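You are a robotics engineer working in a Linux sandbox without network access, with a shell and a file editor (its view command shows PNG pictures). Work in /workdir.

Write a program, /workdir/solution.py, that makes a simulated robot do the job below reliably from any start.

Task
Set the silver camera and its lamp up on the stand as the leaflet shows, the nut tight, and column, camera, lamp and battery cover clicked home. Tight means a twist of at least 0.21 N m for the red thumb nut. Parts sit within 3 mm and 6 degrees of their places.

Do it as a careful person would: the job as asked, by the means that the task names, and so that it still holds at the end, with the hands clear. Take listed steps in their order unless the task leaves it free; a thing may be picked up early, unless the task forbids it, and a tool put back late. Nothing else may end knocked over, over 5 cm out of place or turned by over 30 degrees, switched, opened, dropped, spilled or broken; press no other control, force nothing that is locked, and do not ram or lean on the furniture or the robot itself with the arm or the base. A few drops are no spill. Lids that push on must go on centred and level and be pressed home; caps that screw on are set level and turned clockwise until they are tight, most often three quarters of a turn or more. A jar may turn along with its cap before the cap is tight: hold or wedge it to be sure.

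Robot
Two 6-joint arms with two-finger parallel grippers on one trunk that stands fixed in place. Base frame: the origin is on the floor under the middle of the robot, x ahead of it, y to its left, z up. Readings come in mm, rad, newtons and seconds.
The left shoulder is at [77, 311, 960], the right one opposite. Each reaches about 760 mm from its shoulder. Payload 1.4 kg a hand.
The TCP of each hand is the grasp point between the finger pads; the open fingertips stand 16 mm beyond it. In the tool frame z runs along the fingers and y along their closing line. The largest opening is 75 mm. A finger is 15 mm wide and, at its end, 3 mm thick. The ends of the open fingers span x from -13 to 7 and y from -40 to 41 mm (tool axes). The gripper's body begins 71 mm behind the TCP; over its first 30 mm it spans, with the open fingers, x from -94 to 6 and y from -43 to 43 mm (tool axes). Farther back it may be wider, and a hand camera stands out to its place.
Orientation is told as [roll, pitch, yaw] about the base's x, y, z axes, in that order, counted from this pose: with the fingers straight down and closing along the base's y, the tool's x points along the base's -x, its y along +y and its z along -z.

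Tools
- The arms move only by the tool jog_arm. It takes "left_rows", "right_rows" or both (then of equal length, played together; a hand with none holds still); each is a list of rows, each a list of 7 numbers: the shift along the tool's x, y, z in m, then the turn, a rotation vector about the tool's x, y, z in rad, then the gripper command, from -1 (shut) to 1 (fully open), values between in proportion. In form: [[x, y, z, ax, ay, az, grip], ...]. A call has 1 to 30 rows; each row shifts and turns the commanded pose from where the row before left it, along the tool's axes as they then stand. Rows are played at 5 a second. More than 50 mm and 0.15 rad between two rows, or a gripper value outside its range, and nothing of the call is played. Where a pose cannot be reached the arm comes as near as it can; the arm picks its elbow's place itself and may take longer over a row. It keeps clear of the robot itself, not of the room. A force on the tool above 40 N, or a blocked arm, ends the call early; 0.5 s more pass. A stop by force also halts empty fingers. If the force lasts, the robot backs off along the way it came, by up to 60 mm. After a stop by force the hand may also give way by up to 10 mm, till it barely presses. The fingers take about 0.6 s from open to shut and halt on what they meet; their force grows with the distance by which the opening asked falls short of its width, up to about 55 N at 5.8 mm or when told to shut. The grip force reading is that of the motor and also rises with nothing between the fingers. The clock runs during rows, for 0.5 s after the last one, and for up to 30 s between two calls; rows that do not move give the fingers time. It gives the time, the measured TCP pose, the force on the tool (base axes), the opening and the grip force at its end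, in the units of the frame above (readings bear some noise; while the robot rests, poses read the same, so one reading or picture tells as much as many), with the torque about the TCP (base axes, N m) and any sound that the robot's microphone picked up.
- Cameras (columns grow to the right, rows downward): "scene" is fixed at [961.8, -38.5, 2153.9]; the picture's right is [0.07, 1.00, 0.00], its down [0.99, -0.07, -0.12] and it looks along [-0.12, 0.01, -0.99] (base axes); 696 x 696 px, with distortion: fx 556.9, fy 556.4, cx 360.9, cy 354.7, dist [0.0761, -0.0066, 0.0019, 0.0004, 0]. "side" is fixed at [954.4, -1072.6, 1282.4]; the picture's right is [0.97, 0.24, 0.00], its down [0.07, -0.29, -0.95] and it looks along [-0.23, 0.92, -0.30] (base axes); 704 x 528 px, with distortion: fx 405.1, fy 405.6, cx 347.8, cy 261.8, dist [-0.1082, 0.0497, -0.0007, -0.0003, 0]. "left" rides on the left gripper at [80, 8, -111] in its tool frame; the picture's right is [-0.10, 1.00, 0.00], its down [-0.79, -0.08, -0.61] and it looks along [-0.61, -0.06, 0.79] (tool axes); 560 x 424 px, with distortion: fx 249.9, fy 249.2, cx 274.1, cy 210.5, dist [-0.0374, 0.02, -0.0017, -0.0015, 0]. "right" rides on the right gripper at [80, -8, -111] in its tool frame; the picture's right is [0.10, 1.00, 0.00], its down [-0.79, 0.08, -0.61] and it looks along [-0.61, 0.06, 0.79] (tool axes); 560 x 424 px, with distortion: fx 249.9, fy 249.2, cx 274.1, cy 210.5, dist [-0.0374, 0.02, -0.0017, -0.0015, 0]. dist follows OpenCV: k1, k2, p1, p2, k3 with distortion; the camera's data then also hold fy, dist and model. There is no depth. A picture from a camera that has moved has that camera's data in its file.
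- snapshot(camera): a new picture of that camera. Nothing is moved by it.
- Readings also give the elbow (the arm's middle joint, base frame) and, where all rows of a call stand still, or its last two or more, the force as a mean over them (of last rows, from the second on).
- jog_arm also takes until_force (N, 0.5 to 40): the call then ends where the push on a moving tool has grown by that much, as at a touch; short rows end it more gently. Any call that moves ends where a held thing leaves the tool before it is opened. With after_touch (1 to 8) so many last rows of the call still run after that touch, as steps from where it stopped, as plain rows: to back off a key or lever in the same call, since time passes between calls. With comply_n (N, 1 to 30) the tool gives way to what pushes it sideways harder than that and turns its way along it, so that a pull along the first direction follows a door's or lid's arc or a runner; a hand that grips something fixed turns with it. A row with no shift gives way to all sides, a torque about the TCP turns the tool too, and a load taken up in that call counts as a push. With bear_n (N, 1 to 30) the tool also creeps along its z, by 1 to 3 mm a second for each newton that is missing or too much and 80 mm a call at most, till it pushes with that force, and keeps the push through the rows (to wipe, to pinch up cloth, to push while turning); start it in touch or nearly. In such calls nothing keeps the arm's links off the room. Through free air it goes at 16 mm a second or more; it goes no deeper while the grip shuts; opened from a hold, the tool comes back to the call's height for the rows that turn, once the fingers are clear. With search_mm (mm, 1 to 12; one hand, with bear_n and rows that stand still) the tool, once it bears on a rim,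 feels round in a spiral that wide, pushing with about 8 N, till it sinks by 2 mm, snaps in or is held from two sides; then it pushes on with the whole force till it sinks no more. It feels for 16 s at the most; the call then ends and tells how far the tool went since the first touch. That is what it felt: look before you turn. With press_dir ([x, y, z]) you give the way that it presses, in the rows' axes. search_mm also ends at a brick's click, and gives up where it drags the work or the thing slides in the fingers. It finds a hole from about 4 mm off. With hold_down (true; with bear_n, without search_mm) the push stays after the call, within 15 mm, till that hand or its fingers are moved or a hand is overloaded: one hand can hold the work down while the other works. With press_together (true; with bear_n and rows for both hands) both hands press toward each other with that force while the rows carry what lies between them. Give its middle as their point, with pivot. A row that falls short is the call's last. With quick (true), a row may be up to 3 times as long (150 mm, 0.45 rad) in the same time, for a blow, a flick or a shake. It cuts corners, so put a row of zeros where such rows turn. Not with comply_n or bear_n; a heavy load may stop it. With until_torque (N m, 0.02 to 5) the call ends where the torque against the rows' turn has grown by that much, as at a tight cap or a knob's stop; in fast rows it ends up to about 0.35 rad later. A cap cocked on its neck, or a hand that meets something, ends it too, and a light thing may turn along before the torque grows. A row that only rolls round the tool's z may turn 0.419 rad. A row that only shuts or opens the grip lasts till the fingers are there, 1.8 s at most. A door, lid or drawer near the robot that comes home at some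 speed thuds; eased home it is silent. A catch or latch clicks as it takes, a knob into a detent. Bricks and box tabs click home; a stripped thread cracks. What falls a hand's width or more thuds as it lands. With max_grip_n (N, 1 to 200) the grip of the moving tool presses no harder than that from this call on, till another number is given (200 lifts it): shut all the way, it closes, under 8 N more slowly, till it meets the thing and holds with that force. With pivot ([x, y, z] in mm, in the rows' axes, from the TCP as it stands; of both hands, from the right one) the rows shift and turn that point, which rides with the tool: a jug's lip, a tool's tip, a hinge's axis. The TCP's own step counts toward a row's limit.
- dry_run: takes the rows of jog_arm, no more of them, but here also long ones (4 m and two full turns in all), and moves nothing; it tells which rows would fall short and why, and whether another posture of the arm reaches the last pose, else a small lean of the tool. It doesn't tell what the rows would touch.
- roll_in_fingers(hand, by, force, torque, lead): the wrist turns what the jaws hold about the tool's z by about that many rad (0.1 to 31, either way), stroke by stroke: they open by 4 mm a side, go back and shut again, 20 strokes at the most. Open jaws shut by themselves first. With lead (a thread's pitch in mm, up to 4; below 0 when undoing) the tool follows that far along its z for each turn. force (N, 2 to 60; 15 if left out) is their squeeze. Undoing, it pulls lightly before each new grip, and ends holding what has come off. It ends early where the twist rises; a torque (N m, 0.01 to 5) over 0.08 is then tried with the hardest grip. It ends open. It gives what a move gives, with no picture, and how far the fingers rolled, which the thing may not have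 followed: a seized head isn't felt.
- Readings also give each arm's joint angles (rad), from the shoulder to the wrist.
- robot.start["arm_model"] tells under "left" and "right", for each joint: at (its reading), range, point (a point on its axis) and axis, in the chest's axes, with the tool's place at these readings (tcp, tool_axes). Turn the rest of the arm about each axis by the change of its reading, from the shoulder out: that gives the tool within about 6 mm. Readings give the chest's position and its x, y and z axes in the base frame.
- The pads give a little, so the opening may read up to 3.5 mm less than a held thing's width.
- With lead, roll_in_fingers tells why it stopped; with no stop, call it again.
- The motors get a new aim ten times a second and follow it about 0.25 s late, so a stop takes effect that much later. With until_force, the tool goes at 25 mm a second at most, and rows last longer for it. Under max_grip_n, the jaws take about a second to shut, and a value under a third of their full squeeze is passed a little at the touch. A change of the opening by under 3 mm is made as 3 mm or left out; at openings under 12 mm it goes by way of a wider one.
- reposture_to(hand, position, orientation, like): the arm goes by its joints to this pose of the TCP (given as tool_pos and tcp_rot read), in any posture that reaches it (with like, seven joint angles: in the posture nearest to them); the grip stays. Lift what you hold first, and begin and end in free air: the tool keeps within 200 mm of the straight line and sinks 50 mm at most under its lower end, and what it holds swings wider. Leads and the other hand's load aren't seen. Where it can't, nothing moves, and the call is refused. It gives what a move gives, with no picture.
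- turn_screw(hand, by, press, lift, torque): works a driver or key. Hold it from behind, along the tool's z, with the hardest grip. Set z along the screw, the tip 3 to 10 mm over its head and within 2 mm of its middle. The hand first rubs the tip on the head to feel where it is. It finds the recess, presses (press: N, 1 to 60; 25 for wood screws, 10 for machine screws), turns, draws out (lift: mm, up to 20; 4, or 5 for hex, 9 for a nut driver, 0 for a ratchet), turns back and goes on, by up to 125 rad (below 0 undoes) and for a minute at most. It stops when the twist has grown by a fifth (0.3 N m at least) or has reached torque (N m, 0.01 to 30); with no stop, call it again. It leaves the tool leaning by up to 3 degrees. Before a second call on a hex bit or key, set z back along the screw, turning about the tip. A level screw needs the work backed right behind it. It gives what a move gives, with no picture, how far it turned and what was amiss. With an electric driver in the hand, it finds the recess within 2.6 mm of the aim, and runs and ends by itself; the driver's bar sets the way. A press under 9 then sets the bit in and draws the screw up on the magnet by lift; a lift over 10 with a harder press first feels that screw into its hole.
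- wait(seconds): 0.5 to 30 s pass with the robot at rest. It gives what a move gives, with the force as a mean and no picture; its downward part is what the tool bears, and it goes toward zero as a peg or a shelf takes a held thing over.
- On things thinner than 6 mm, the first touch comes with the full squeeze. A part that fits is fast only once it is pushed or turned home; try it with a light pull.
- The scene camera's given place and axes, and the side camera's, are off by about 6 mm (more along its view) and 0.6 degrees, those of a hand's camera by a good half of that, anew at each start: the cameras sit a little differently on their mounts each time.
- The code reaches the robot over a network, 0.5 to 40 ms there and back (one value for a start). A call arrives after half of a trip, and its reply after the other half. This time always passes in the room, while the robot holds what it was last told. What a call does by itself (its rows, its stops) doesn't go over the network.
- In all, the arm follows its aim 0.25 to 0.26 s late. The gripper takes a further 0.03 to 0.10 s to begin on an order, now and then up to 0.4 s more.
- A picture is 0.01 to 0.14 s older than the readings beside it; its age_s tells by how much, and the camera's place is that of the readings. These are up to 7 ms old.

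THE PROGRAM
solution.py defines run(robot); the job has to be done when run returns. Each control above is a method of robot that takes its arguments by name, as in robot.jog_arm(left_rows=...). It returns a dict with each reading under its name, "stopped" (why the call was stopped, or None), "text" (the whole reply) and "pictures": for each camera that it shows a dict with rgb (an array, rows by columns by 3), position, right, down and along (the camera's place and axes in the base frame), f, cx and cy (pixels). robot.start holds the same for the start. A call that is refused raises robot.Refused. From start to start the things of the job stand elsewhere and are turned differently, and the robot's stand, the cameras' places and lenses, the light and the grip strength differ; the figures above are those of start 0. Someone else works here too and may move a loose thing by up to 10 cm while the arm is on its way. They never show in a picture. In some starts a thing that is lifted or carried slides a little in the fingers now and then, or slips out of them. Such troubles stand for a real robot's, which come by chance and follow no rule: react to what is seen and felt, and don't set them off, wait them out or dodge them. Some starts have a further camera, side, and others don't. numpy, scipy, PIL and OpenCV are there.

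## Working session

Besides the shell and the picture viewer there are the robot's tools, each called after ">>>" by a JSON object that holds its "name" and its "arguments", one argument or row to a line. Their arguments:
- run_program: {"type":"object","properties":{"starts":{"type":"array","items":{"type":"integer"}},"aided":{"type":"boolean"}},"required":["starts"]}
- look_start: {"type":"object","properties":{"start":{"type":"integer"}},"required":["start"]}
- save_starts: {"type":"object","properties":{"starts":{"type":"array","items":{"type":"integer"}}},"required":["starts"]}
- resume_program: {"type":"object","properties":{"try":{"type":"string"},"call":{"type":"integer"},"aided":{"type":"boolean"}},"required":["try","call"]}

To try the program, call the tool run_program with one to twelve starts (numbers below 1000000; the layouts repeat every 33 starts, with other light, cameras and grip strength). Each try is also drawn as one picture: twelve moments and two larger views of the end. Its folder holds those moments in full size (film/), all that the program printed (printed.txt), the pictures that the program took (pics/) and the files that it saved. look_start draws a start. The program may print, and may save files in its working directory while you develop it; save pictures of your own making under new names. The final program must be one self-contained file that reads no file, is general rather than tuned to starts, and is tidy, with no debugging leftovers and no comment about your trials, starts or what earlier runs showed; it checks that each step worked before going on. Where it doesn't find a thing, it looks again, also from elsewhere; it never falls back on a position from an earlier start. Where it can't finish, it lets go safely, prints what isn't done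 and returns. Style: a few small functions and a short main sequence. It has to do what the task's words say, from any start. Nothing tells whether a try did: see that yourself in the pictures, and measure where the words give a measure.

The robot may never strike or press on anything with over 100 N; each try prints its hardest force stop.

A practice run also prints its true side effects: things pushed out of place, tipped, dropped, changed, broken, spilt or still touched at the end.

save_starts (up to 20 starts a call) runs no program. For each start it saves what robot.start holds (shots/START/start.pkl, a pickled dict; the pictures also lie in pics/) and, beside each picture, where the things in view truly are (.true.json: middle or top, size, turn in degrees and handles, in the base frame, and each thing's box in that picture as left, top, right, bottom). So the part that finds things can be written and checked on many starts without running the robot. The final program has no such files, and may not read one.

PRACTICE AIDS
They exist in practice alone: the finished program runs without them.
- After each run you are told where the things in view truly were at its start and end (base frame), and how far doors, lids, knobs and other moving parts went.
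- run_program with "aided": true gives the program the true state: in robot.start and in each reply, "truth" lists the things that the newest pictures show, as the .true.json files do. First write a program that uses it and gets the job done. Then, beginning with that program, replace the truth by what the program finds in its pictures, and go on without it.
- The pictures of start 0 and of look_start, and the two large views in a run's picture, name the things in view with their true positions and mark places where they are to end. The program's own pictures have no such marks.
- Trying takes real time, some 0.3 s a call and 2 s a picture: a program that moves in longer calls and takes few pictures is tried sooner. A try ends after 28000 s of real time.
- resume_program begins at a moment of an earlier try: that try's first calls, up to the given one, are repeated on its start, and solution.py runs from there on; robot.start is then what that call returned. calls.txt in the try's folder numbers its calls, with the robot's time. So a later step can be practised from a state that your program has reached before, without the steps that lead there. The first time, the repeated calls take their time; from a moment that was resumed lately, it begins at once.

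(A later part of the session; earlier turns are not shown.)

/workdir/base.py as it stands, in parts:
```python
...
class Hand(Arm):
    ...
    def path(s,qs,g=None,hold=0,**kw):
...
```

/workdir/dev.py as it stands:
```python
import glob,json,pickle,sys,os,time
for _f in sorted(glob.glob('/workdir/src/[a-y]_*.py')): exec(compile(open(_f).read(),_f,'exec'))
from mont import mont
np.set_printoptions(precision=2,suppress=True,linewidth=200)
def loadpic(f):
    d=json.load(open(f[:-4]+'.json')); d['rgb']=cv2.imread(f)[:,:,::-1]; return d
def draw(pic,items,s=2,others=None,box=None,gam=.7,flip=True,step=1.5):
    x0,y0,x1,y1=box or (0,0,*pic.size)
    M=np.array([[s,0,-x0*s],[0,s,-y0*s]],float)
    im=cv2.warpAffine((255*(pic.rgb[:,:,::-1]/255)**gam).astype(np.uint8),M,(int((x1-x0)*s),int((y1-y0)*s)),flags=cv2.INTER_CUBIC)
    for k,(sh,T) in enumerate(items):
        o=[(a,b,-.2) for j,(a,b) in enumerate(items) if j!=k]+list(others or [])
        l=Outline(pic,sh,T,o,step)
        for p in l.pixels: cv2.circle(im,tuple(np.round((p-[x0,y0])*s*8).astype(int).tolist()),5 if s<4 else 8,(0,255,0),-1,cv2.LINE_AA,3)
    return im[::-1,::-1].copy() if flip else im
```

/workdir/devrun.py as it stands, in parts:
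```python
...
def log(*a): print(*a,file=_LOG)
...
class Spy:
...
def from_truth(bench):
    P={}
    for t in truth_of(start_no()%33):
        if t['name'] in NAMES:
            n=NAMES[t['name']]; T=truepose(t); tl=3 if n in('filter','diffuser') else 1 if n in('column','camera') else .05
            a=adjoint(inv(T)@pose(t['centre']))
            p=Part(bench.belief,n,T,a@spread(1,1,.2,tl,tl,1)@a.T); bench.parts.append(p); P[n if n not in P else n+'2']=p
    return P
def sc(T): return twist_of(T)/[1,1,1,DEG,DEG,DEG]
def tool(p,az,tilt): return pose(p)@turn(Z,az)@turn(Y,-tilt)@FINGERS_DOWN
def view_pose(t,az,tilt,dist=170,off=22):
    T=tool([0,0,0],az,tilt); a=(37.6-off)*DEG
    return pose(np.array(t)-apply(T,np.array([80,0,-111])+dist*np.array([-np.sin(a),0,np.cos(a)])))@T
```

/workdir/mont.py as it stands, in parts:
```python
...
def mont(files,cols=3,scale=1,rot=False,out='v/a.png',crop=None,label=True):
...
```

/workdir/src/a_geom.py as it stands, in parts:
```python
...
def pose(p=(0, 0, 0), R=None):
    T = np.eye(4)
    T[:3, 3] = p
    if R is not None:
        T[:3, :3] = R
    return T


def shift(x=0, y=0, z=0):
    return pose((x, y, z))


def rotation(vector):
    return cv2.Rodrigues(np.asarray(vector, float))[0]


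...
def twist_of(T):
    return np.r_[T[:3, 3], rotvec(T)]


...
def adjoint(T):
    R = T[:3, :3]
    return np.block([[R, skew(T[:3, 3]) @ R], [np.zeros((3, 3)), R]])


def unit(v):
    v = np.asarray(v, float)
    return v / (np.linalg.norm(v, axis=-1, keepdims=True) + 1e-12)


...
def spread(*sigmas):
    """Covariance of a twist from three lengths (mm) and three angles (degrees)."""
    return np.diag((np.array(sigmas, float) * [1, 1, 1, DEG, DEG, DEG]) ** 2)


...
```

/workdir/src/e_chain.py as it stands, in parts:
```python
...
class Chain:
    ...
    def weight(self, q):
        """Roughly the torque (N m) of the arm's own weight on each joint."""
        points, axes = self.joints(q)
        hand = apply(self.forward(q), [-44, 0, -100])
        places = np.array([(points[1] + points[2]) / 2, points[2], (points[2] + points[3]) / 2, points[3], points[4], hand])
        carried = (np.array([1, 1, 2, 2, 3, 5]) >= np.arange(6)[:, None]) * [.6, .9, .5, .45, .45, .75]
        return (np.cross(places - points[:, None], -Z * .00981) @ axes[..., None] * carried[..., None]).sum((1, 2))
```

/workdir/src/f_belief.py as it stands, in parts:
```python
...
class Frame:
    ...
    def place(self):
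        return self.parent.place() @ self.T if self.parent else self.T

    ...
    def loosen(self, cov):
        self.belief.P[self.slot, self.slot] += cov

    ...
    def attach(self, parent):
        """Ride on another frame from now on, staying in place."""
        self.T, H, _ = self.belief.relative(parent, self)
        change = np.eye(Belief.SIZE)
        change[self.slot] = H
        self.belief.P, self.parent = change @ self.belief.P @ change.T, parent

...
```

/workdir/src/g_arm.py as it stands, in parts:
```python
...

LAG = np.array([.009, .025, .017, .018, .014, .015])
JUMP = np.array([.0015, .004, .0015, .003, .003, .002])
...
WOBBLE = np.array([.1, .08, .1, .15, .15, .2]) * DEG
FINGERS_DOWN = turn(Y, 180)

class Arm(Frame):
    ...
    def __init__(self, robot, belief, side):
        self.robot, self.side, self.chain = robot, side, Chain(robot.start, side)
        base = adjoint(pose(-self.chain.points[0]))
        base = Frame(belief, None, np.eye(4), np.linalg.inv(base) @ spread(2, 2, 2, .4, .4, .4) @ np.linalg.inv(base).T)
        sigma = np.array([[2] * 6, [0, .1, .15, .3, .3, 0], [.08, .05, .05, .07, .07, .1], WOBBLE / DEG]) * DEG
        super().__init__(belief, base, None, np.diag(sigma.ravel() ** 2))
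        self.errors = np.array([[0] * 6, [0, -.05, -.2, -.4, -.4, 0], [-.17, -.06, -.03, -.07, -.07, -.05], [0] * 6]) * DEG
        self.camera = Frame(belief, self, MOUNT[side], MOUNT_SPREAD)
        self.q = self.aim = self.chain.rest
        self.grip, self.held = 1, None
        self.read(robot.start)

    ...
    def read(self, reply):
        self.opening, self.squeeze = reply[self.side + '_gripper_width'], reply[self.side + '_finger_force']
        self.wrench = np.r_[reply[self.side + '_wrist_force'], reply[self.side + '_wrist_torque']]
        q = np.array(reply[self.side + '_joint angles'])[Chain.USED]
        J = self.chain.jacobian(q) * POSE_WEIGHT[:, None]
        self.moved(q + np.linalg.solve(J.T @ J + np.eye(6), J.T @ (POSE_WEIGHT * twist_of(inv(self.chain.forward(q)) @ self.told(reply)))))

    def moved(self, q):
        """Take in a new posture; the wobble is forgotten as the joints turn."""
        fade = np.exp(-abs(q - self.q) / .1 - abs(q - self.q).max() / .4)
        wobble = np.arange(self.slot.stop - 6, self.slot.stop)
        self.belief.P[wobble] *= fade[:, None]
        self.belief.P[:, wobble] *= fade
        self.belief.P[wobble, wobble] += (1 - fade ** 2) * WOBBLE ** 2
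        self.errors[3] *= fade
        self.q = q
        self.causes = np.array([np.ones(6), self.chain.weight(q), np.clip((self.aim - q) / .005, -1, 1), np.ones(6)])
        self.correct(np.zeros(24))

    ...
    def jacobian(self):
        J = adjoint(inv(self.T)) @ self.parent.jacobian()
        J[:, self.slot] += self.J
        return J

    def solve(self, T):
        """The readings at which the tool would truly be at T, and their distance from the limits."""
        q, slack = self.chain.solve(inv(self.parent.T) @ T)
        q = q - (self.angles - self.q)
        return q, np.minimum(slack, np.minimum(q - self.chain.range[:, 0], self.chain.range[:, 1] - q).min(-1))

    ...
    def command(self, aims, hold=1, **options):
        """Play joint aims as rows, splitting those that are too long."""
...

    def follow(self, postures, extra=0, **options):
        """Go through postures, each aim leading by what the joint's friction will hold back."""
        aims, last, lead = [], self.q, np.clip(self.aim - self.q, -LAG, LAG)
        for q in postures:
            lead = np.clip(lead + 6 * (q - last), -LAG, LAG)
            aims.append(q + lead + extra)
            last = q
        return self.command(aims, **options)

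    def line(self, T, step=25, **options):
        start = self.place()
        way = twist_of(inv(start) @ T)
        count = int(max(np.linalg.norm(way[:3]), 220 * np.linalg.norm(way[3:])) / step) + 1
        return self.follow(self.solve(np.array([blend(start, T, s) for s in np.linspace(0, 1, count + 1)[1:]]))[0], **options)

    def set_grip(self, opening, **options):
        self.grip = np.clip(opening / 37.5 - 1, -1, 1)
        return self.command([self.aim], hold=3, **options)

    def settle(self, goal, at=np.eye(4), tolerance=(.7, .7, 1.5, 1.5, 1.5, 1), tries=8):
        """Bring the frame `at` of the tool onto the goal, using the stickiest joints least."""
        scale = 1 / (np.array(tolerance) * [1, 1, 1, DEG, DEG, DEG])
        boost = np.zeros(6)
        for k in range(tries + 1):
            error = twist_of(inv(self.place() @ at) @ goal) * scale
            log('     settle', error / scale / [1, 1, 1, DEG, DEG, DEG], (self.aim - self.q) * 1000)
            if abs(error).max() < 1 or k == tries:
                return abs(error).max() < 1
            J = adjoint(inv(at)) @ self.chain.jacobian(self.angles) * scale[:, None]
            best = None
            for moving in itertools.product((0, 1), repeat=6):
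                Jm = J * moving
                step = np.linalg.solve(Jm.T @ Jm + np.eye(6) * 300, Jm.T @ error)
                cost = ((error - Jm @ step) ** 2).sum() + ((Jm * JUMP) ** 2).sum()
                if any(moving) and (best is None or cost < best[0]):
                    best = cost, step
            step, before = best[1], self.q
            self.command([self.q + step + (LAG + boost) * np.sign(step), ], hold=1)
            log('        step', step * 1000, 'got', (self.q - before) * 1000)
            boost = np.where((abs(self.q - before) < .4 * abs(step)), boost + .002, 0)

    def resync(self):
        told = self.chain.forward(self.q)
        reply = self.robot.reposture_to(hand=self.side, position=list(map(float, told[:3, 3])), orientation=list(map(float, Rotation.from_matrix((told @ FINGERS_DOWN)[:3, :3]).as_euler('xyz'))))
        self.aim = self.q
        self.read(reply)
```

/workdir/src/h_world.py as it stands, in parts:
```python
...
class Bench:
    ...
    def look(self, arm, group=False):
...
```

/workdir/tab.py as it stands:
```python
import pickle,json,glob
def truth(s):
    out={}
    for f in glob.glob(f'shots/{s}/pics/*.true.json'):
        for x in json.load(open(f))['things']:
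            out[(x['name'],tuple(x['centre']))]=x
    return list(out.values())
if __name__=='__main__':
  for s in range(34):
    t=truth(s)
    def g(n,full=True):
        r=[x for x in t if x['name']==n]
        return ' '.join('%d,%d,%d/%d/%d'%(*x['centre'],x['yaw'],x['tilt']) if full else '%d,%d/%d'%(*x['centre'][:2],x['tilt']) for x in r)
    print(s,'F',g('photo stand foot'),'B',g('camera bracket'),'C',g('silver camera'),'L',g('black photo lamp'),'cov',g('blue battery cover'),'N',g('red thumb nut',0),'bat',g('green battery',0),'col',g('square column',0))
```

```bash
cd /workdir; export OPENBLAS_NUM_THREADS=1; python3 - <<'EOF'
from dev import *
for f in sorted(glob.glob('runs/017*/d.pkl')):
  D=pickle.load(open(f,'rb'))
  for side in ('left','right'):
    d=[x for x in D if x['side']==side]; lead=np.array([x['aim']-x['q'] for x in d])*1000; mv=np.array([x['q']-x['q0'] for x in d])*1000; w=np.array([x['w'] for x in d]); m=np.array([x['m'] for x in d])
    print(f,side)
    for j in range(6):
        k=(abs(mv[:,j])>15)&(np.sign(lead[:,j])==np.sign(mv[:,j])); s=np.sign(mv[k,j]); wm=w[k,j]-[0,7,4.5,1,0,0][j]
        A=np.c_[s,np.ones(k.sum()),s*(m[k]==0)]
        if j in(1,2,3): A=np.c_[A,s*wm,wm]
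        c=np.linalg.lstsq(A,lead[k,j],rcond=None)[0]; print('  ',j,k.sum(),c,'res %.1f'%np.std(lead[k,j]-A@c))
EOF
```

```text
runs/017_start0/d.pkl left
   0 55 [ 5.73 -1.7   0.57] res 2.4
   1 69 [22.72 -3.23 -3.3   2.17 -0.36] res 3.4
   2 71 [21.24  0.1   1.26 -2.71 -1.65] res 6.0
   3 68 [16.57 -3.36  2.35  5.32  3.9 ] res 5.5
   4 43 [13.77 -2.03  5.91] res 4.1
   5 48 [13.8  -2.47  4.94] res 3.1
runs/017_start0/d.pkl right
   0 57 [ 6.38  1.19 -1.34] res 2.7
   1 69 [20.36 -3.52 -0.47  1.93 -0.7 ] res 3.2
   2 62 [22.12 -1.12  2.56 -3.69 -1.37] res 4.2
   3 67 [16.92  0.01  4.85  2.25  6.2 ] res 4.2
   4 49 [13.89  0.92  5.81] res 4.7
   5 55 [13.71  0.31  4.92] res 3.2
runs/017_start1/d.pkl left
   0 52 [ 8.5  -1.6  -0.82] res 2.1
   1 72 [21.94 -1.85 -1.85  2.52 -0.52] res 2.9
   2 68 [18.32 -6.92  1.23  0.7   0.62] res 4.2
   3 70 [17.41  0.51  4.83  1.43  0.9 ] res 4.3
   4 41 [11.98 -1.77  2.54] res 3.4
   5 51 [13.29 -0.8   3.2 ] res 2.4
runs/017_start1/d.pkl right
   0 53 [ 8.78  0.42 -1.65] res 1.7
   1 61 [22.13 -4.02  0.03  2.1  -0.2 ] res 2.7
   2 70 [14.72  1.78  2.41  3.22 -3.44] res 4.0
   3 67 [17.83 -2.04  3.5   8.23 -0.  ] res 3.4
   4 43 [12.5  -1.16  2.56] res 3.2
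   5 59 [11.13 -0.4   2.43] res 3.2
runs/017_start5/d.pkl left
   0 67 [6.49 0.74 0.38] res 2.9
   1 67 [22.16 -3.19  0.88  2.04 -0.62] res 3.3
   2 71 [20.09 -1.77  2.75 -1.03  0.3 ] res 4.8
   3 66 [19.27 -5.39  4.23  7.51 -8.14] res 4.6
   4 38 [16.22 -0.96  1.58] res 3.2
   5 61 [13.61  0.38  1.38] res 3.6
runs/017_start5/d.pkl right
   0 53 [ 6.72 -0.04 -1.78] res 3.1
   1 68 [20.75 -4.38  1.38  2.   -0.38] res 4.2
   2 60 [12.83  7.26  1.12  3.75 -8.17] res 6.9
   3 60 [14.22 -0.62  1.21  0.42  0.45] res 5.7
   4 47 [11.75 -1.15  3.07] res 4.0
   5 50 [13.47  1.26  3.17] res 3.3
```

```bash
cd /workdir; python3 - <<'EOF'
s=open('src/g_arm.py').read()
s=s.replace("LAG = np.array([.009, .025, .017, .018, .014, .015])","STIFFNESS = np.array([80, 80, 80, 10, 10, 10.])\nLAG = np.array([.0075, .022, .018, .017, .013, .013])")
s=s.replace("[0, .1, .15, .3, .3, 0], [.08, .05, .05, .07, .07, .1]","[.03, .04, .1, .2, .2, .2], [.06] * 6")
s=s.replace("[0, -.05, -.2, -.4, -.4, 0], [-.17, -.06, -.03, -.07, -.07, -.05]","[.05, .05, .1, .35, .35, .35], [.16, .1, .1, .15, .07, .07]")
s=s.replace("""        self.causes = np.array([np.ones(6), self.chain.weight(q), np.clip((self.aim - q) / .005, -1, 1), np.ones(6)])
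""","""        weight = self.chain.weight(q)
        load = weight - STIFFNESS * (self.aim - q)
        self.causes = np.array([np.ones(6), load, np.tanh(load / STIFFNESS / .007), np.ones(6)])
        self.lag = LAG + [0, .0021 * (weight[1] - 7), 0, .004 * (abs(weight[3]) - 1), 0, 0]
""")
a=s.index("    def follow("); b=s.index("    def line(")
s=s[:a]+'''    def effort(self, force, at=np.eye(4)):
        """How far the aims must lead to push with this force (N, room axes) at the frame `at` of the tool."""
        J = adjoint(inv(at)) @ self.chain.jacobian(self.angles)
        return J[:3].T @ (self.place() @ at)[:3, :3].T @ force / 1000 / STIFFNESS

    def neutral(self):
        """The lead that just carries the load."""
        lead = np.array([0, -.003, 0, 0, 0, 0])
        if self.held:
            lead += self.effort(Z * WEIGHT[self.held.name], inv(self.place()) @ self.held.place() @ pose(self.held.shape.middle))
        return lead

    def follow(self, postures, **options):
        """Go through postures, each aim leading by what the joint's friction will hold back."""
        aims, last, neutral = [], self.q, self.neutral()
        lead = np.clip(self.aim - self.q - neutral, -self.lag, self.lag)
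        for q in postures:
            lead = np.clip(lead + 8 * (q - last), -self.lag, self.lag)
            aims.append(q + lead + neutral)
            last = q
        return self.command(aims, **options)

    def bear(self, goal, at, force, rows=3, hold=1):
        """Lead the frame `at` toward a near goal, pushing with the force as well."""
        q = self.solve(goal @ inv(at))[0]
        aim = q + self.lag * np.tanh((q - self.q) / .002) + self.neutral() + self.effort(np.array(force, float), at)
        return self.command(np.linspace(self.aim, aim, rows + 1)[1:], hold)

'''+s[b:]
a=s.index("    def settle("); b=s.index("    def resync(")
s=s[:a]+'''    def settle(self, goal, at=np.eye(4), tolerance=(1, 1, 1.5, 1.5, 1.5, 1), tries=6):
        """Bring the frame `at` of the tool onto the goal, using the stickiest joints least."""
        scale = 1 / (np.array(tolerance) * [1, 1, 1, DEG, DEG, DEG])
        leads = {way: self.neutral() + way * self.lag for way in (1, -1)}
        for k in range(tries + 1):
            error = twist_of(inv(self.place() @ at) @ goal) * scale
            if abs(error).max() < 1 or k == tries:
                log('     settled', k, error / scale / [1, 1, 1, DEG, DEG, DEG])
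                return abs(error).max() < 1
            J = adjoint(inv(at)) @ self.chain.jacobian(self.angles) * scale[:, None]
            options = []
            for moving in list(itertools.product((0, 1), repeat=6))[1:]:
                used = J * moving
                step = np.linalg.solve(used.T @ used + np.eye(6) * 300, used.T @ error)
                options.append((((error - used @ step) ** 2).sum() + ((used * JUMP) ** 2).sum(), step))
            step, before = min(options, key=lambda option: option[0])[1], self.q
            lead = np.where(step > 0, leads[1], np.where(step < 0, leads[-1], (leads[1] + leads[-1]) / 2))
            self.command(np.linspace(self.q + lead, self.q + step + lead, 3)[1:], hold=0)
            for way in (1, -1):
                stuck = abs(self.q - before) < .0015
                leads[way] += (way * step > 0) * np.where(stuck, step + way * .002, .8 * (before + step - self.q))

'''+s[b:]
s=s.replace("FINGERS_DOWN = turn","WEIGHT = dict(column=1.5, bracket=1, nut=.1, lamp=1, camera=2, cover=.1, battery=.2, filter=.1, diffuser=.1)\nFINGERS_DOWN = turn",1)
s=s.replace("        self.grip, self.held = 1, None\n","        self.grip, self.held = 1, None\n")
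open('src/g_arm.py','w').write(s)
EOF
cat > solution.py <<'EOF'
exec(open('/workdir/devrun.py').read())
def run(robot):
    robot=Spy(robot); B=Bench(robot); P=from_truth(B); R=B.right; L=B.left
    col=P['column']; foot=P['foot']; rng=np.random.default_rng(0)
    L.line(tool([300,300,1000],0,20))
    R.line(tool([330,-250,1020],0,20))
    R.line(view_pose(foot.place()[:3,3]+[0,0,40],30,25,230),hold=2); B.look(R,True)
    g=tool([0,0,95],90,32)
    R.line(col.place()@g@shift(z=-55),hold=2); B.look(R,True)
    R.set_grip(45)
    R.line(col.place()@g,step=12); R.settle(col.place()@g,tolerance=(2,1,2,2,2,2)); B.look(R)
    R.set_grip(0); R.held=col
    col.attach(R); col.loosen(spread(1,1,1,2,1,2))
    def at(): return inv(R.place())@col.place()
    def mouth(): return foot.place()@shift(z=45)
    def rel(tag=''): e=sc(inv(mouth())@col.place()); log('REL',tag,e,'F',R.wrench[:3]); return e
    R.line(shift(z=25)@R.place(),step=5); R.line(shift(z=45)@R.place(),hold=2); B.look(R)
    R.line(mouth()@shift(z=25)@inv(at()),hold=2); B.look(R)
    for trial in range(12):
        th=[0,3][trial%2]; d=np.array([1,1,0.])*[rng.choice([-1,1]),rng.choice([-1,1]),0]
        tilt=pose(R=rotation(np.cross(Z,d)*th*DEG)); off=-d*1.2*(th>0)
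        log('TRIAL',trial,th,d)
        hover=mouth()@pose(off+Z*4)@tilt
        R.line(hover@inv(at()),step=6); R.settle(hover,at()); B.look(R); R.settle(hover,at()); rel('hover')
        R.bear(mouth()@pose(off-Z)@tilt,at(),[0,0,-1]); e=rel('land')
        for k in range(6):
            if e[2]<-2.5: break
            aimat=d*.5*(th>0); way=unit(np.r_[aimat[:2]-e[:2],0]); f=[0,1.5,2.5,3,3.5,4][k]
            R.bear(mouth()@pose(aimat*(k>0)+np.r_[e[:2],0]*(k==0)+Z*(e[2]-2))@tilt,at(),mouth()[:3,:3]@(way*f-4*Z),rows=2); e=rel('f%.1f'%f)
        if e[2]>=-2.5: B.look(R); rel('seen')
        R.line(shift(z=12-e[2])@R.place(),step=5)
EOF
```

```text
(no output)
```

>>> {"name": "run_program", "arguments": {
  "starts": [3]
}}

```text
start 3: the program ran to its end; ended at 162 s after 141 calls; force stops 0; side effects: ps column is still touched; picture: runs/018_start3/film.png
truly, at the start (base frame, mm): photo stand foot middle [473.0, -109.0, 782.0], turned -75.0 degrees; camera bracket middle [349.0, -84.0, 782.0], turned -93.0 degrees; green battery middle [287.0, -112.0, 785.0], turned 62.0 degrees; green battery middle [521.0, -266.0, 785.0], turned -113.0 degrees; amber filter middle [348.0, -289.0, 807.0], turned -85.0 degrees; white diffuser middle [358.0, -379.0, 816.0], turned -85.0 degrees; square column middle [428.0, -268.0, 831.0], turned -85.0 degrees; red thumb nut middle [298.0, 138.0, 768.0], turned 57.0 degrees; silver camera middle [520.0, 62.0, 790.0], turned -90.0 degrees; black photo lamp middle [418.0, 98.0, 784.0], turned 52.0 degrees; blue battery cover middle [320.0, 231.0, 766.0], turned -85.0 degrees; bracket rest middle [349.0, -84.0, 767.0], turned -93.0 degrees; camera parts holder middle [387.0, -331.0, 771.0], turned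 -85.0 degrees; glass cake dome middle [720.0, -230.0, 862.0], turned 0.0 degrees; blue washing bowl middle [490.0, -580.0, 801.0], turned 0.0 degrees
truly, at the end (base frame, mm): photo stand foot middle [473.0, -109.0, 782.0], turned -75.0 degrees; camera bracket middle [349.0, -84.0, 782.0], turned -93.0 degrees; green battery middle [287.0, -112.0, 785.0], turned 62.0 degrees; green battery middle [521.0, -266.0, 785.0], turned -113.0 degrees; amber filter middle [348.0, -289.0, 807.0], turned -85.0 degrees; white diffuser middle [358.0, -378.0, 816.0], turned -85.0 degrees; square column middle [467.0, -101.0, 880.0], turned -74.0 degrees; red thumb nut middle [298.0, 138.0, 768.0], turned 57.0 degrees; silver camera middle [520.0, 62.0, 790.0], turned -90.0 degrees; black photo lamp middle [418.0, 98.0, 784.0], turned 52.0 degrees; blue battery cover middle [320.0, 231.0, 766.0], turned -85.0 degrees; bracket rest middle [349.0, -84.0, 767.0], turned -93.0 degrees; camera parts holder middle [387.0, -331.0, 771.0], turned -85.0 degrees; glass cake dome middle [720.0, -230.0, 862.0], turned 0.0 degrees; photo stand leaflet middle [558.0, 382.0, 893.0], turned -49.0 degrees; side plate middle [710.0, 90.0, 789.0], turned -25.0 degrees
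```

```bash
cd /workdir; cat $(ls -d runs/* | tail -1)/log.txt | grep -v "pic o\|fit column True" | cut -c1-150 | head -150
```

```text
   group foot q 0.52 n 1033 s 1.1 [ 0.86 -4.98 -6.28 -0.23 -1.36  1.39]
   group foot q 0.53 n 1242 s 2.2 [ 2.36 -0.78  0.79  0.07 -0.43 -0.04]
   fit filter True q 0.65 n 80 s 2.9 [-0.73  6.22 -0.03  7.16  0.24 -1.26]
     settled 1 [-0.06  0.55  0.19 -0.06  0.19  0.28]
TRIAL 0 0 [1. 1. 0.]
     settled 1 [ 0.21 -0.78 -0.53 -0.32 -0.02  0.17]
     settled 0 [ 0.52 -0.3   0.17 -0.24 -0.    0.02]
REL hover [-0.53  0.33  3.81  0.24  0.   -0.03] F [ 2.7  1.5 -1.1]
REL land [ 0.05 -2.88  0.23 -0.13 -0.04 -0.07] F [-0.9 -1.1  3.5]
REL f0.0 [-0.1  -2.41  0.03  0.07  0.07 -0.07] F [3.4 1.9 6.5]
REL f1.5 [ -0.48   0.72 -10.05  -0.33  -0.07  -0.05] F [-2.9  0.2 -0.3]
TRIAL 1 3 [ 1. -1.  0.]
     settled 0 [ 0.42  0.19 -1.45 -0.18  0.04 -0.19]
     settled 0 [ 0.25  0.17 -1.15 -0.12  0.06 -0.23]
REL hover [-1.39  1.    5.13  3.13  2.93  0.21] F [ 3.6  1.8 -0.1]
REL land [-1.26 -0.69  1.1   2.91  3.01  0.1 ] F [-0.4  1.   4.6]
REL f0.0 [-1.76 -0.14  1.59  3.28  3.06  0.15] F [1.7 1.1 7.7]
REL f1.5 [-1.59 -0.14  1.07  3.28  3.08  0.07] F [-4.7  1.7  4.3]
REL f2.5 [-1.41 -0.26  1.24  3.26  3.06  0.15] F [-4.5  0.8  4.8]
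REL f3.0 [ 4.08  0.27  1.12  3.24  2.48 -0.02] F [-4.3  1.3  5.8]
REL f3.5 [ 4.4   1.12  1.54  3.36  2.56 -0.06] F [-0.4 -2.8  6.4]
REL f4.0 [ 3.94  1.36  1.65  3.41  2.57 -0.06] F [ 0.8 -3.7  6.8]
REL seen [ 4.48 -0.14  0.33  3.1   2.47 -0.06] F [ 0.8 -3.7  6.8]
TRIAL 2 0 [-1. -1.  0.]
     settled 3 [ 0.54 -0.94 -0.98 -0.51  0.02 -0.29]
     settled 1 [-0.38  0.31 -0.09 -0.33  0.01 -0.17]
REL hover [ 0.38 -0.29  4.08  0.33 -0.01  0.16] F [2.5 1.1 0.1]
REL land [ 0.06 -0.72 -0.11 -0.01 -0.1   0.3 ] F [-3.3 -1.3  1.8]
REL f0.0 [ 0.08 -0.54 -0.12  0.06 -0.06  0.23] F [0.6 1.5 8.5]
REL f1.5 [ 0.32 -0.65 -0.42  0.01 -0.08  0.23] F [-4.4 -1.   7.4]
REL f2.5 [-0.37  3.15 -1.21  0.54  0.14 -0.02] F [-2.  -2.3  6.1]
REL f3.0 [-0.94  1.51 -6.72  0.31  0.04  0.06] F [4.7 1.3 1.6]
TRIAL 3 3 [-1. -1.  0.]
     settled 4 [-0.11 -0.49  0.3  -0.18  0.31 -0.25]
     settled 0 [-0.14 -0.75  0.56 -0.18  0.3  -0.25]
REL hover [ 1.37  1.99  3.49  3.18 -3.31  0.23] F [-2.7 -1.8 -2.6]
REL land [-0.04  1.12 -0.29  3.25 -2.87  0.2 ] F [-0.5  1.3  1.3]
REL f0.0 [-0.04  1.73 -6.77  2.88 -2.95 -0.06] F [-2.7 -0.7  0.1]
TRIAL 4 0 [-1.  1.  0.]
     settled 2 [ 0.93  0.39  0.17 -0.21  0.1  -0.33]
     settled 0 [ 0.9   0.5  -0.02 -0.2   0.15 -0.38]
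REL hover [-0.89 -0.5   4.01  0.19 -0.15  0.37] F [-2.6 -1.3 -1.8]
REL land [-0.27 -1.09 -0.44  0.1   0.06  0.19] F [-2.  -1.2  3.8]
REL f0.0 [ 0.01 -0.76 -0.23  0.11  0.12  0.06] F [-2.7 -0.2  6.9]
REL f1.5 [  0.09   1.18 -12.32  -0.52  -0.17   0.03] F [-3.6 -1.3 -0.2]
TRIAL 5 3 [1. 1. 0.]
     settled 2 [ 0.36  0.48  0.62 -0.18  0.14  0.07]
     settled 0 [ 0.55  0.38  0.29 -0.2   0.13  0.02]
REL hover [-1.77 -1.58  3.75 -2.8   2.87 -0.02] F [-3.3 -1.7 -2.8]
REL land [-1.97 -1.25 -0.09 -2.8   2.94 -0.11] F [-0.5  0.9  4.9]
REL f0.0 [-1.85 -1.23 -0.19 -2.83  3.02 -0.14] F [-3.1 -1.2  4.5]
REL f1.5 [-0.75  0.9  -8.33 -3.37  2.9   0.39] F [-3.8  1.1 -1.2]
TRIAL 6 0 [1. 1. 0.]
     settled 2 [-0.54  0.66  1.31  0.29  0.04  0.1 ]
     settled 0 [-0.41  0.9   1.33  0.32  0.12 -0.11]
REL hover [ 0.42 -0.9   2.67 -0.33 -0.12  0.1 ] F [2.7 1.4 0.4]
REL land [-0.09 -3.44 -0.37 -0.58 -0.22  0.35] F [2.4 1.4 4.7]
REL f0.0 [ 1.25 -2.93 -0.29  0.1  -0.06  0.09] F [5.2 3.  3.9]
REL f1.5 [-0.95  1.12 -9.28 -0.29 -0.03 -0.1 ] F [-2.5 -1.8 -1.4]
TRIAL 7 3 [1. 1. 0.]
     settled 5 [-0.29 -0.17 -0.66 -0.18 -0.13  0.22]
     settled 0 [-0.35 -0.28 -1.02 -0.21 -0.09  0.18]
REL hover [-0.8  -0.86  4.98 -2.79  3.09 -0.2 ] F [-1.2 -0.7 -1.5]
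REL land [-1.86 -2.51 -0.11 -2.96  2.95  0.04] F [ 0.9 -0.2  5.3]
REL f0.0 [-1.44 -2.44 -0.03 -2.93  3.02  0.06] F [0.9 0.9 8.3]
REL f1.5 [-0.57  1.49 -8.22 -3.31  2.81  0.38] F [-3.9 -0.4  0.4]
TRIAL 8 0 [1. 1. 0.]
     settled 2 [ 0.05  0.34  0.66  0.02 -0.04 -0.03]
     settled 0 [ 0.11  0.4   0.61  0.04 -0.   -0.08]
REL hover [-0.11 -0.4   3.39 -0.04  0.    0.08] F [2.5 1.7 0.5]
REL land [-0.02 -2.31 -0.23 -0.3  -0.06  0.18] F [-0.7  0.1  4.4]
REL f0.0 [-0.99 -1.93 -0.37  0.07  0.05  0.09] F [4.6 2.1 4.4]
REL f1.5 [-0.47  1.35 -8.94 -0.4  -0.1  -0.12] F [-4.8  0.9 -0.9]
TRIAL 9 3 [1. 1. 0.]
     settled 6 [ 0.27 -1.44 -2.37 -0.49  0.03  0.44]
     settled 2 [-0.51 -0.11 -0.75 -0.22  0.15  0.55]
REL hover [-0.65 -1.06  4.71 -2.8   2.84 -0.56] F [-2.3 -0.9 -3.3]
REL land [-0.75 -2.64 -0.52 -3.13  2.82 -0.26] F [-0.3  0.4  5. ]
REL f0.0 [-0.76 -2.33 -0.58 -2.82  2.79  0.29] F [3.3 2.4 5.3]
REL f1.5 [-0.65  1.22 -8.49 -3.32  3.2   0.17] F [-4.2 -1.8 -0.2]
TRIAL 10 0 [-1.  1.  0.]
     settled 6 [ 0.09  1.17  1.53  0.15  0.28 -0.41]
     settled 5 [ 0.7   0.25  0.59  0.01  0.23 -0.21]
REL hover [-0.7  -0.25  3.41 -0.01 -0.23  0.21] F [3.  0.7 0.3]
REL land [-0.56 -2.16 -0.23 -0.13 -0.2   0.28] F [-0.3  0.   4.1]
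REL f0.0 [-0.61 -1.91 -0.27  0.13 -0.16  0.21] F [2.8 1.3 6. ]
REL f1.5 [-0.64 -1.05 -0.42  0.17 -0.    0.19] F [-6.6 -2.8  3.1]
REL f2.5 [-1.12  1.58 -9.54 -0.22  0.02  0.06] F [-4.6 -1.2 -1.2]
TRIAL 11 3 [ 1. -1.  0.]
     settled 0 [-0.1  -0.54 -0.69 -0.19  0.4  -0.05]
     settled 0 [-0.52 -0.45 -0.46 -0.16  0.41  0.  ]
REL hover [-0.66  1.63  4.46  3.16  2.59 -0.03] F [ 4.6  2.6 -0.6]
REL land [-0.12 -0.95  0.32  2.79  2.95 -0.09] F [-1.5  0.5  3.6]
REL f0.0 [-0.02 -0.61  0.45  3.3   3.11 -0.13] F [2.9 1.9 5. ]
REL f1.5 [-0.36 -0.68  0.42  3.3   3.04 -0.02] F [-5.5 -0.3  2.9]
REL f2.5 [ 5.25  0.59  0.19  3.08  2.36 -0.05] F [-5.8  0.   3.5]
REL f3.0 [ 5.56  1.47  0.43  3.18  2.41 -0.06] F [ 2.5 -2.4  8.6]
REL f3.5 [1.53 1.19 0.72 3.17 2.97 0.1 ] F [ 2.9 -0.7  7.9]
REL f4.0 [-14.24   2.29   0.68   3.6    5.06   1.2 ] F [5.3 0.4 5.4]
REL seen [-13.31   0.66  -0.06   3.32   4.87   1.19] F [5.3 0.4 5.4]
```

```bash
cd /workdir; python3 - <<'EOF'
from tab import *
import numpy as np, collections
job={'photo stand foot','camera bracket','green battery','amber filter','white diffuser','square column','red thumb nut','silver camera','black photo lamp','blue battery cover','camera parts holder'}
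D=collections.defaultdict(list)
for s in range(33):
    t=truth(s); f=[x for x in t if x['name']=='photo stand foot'][0]['centre']
    for x in t:
        if x['name'] not in job: D[x['name']].append((s,int(x['centre'][0]-f[0]),int(x['centre'][1]-f[1]),int(x['yaw']),x['size']))
for k,v in D.items(): print(k,v[0][4],len(v),[a[:4] if k in('photo stand leaflet','bracket rest') else a[:3] for a in v])
EOF
python3 - <<'EOF'
import sys; sys.path.insert(0,'/workdir')
import os; os.chdir('/workdir')
from mont import *
mont([f'shots/{s}/pics/000_scene.png' for s in (2,7,15,18,22,29)],3,.75)
EOF
```

```text
bracket rest [172.0, 52.0, 14.0] 23 [(0, -147, -4, -99), (1, -142, 64, -90), (3, -124, 25, -93), (5, -158, 19, -89), (6, -132, 13, -93), (7, -118, 15, -86), (8, -143, 20, -94), (9, -131, -29, -85), (10, -122, -11, -84), (12, -137, 28, -80), (13, -129, -37, -79), (15, -127, -25, -90), (16, -158, -3, -93), (17, -121, 7, -91), (18, -143, 5, -100), (21, -166, -5, -89), (22, -125, 43, -96), (24, -118, 18, -100), (25, -145, 50, -90), (26, -115, -9, -88), (28, -134, -4, -88), (31, -140, 52, -104), (32, -115, 18, -90)]
photo stand leaflet [420.0, 193.0, 265.0] 19 [(0, 78, 477, -47), (2, 73, 479, -48), (4, 100, 486, -48), (8, 94, 470, -48), (10, 89, 478, -49), (11, 72, 480, -48), (12, 92, 457, -48), (13, 66, 466, -48), (14, 76, 506, -48), (15, 87, 443, -48), (19, 100, 489, -48), (20, 114, 462, -48), (22, 102, 493, -48), (23, 76, 484, -48), (24, 113, 493, -48), (27, 71, 493, -48), (29, 113, 457, -48), (30, 83, 464, -48), (31, 83, 490, -48)]
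blue washing bowl [220.0, 214.0, 82.0] 24 [(1, 13, -478), (2, 8, -479), (3, 17, -471), (4, 35, -472), (5, 2, -471), (6, 37, -473), (8, 29, -488), (9, 29, -488), (11, 7, -478), (12, 27, -501), (13, 1, -492), (14, 12, -458), (15, 22, -515), (17, 38, -480), (19, 35, -469), (20, 49, -496), (21, 11, -479), (23, 11, -474), (25, 31, -478), (27, 6, -465), (28, 10, -483), (29, 48, -501), (30, 18, -494), (31, 18, -468)]
glass cake dome [300.0, 292.0, 204.0] 4 [(3, 247, -121), (6, 267, -123), (22, 267, -115), (31, 248, -118)]
side plate [200.0, 197.0, 20.0] 6 [(6, 257, 197), (13, 221, 178), (16, 223, 170), (16, 223, 170), (16, 223, 170), (22, 257, 205)]
```

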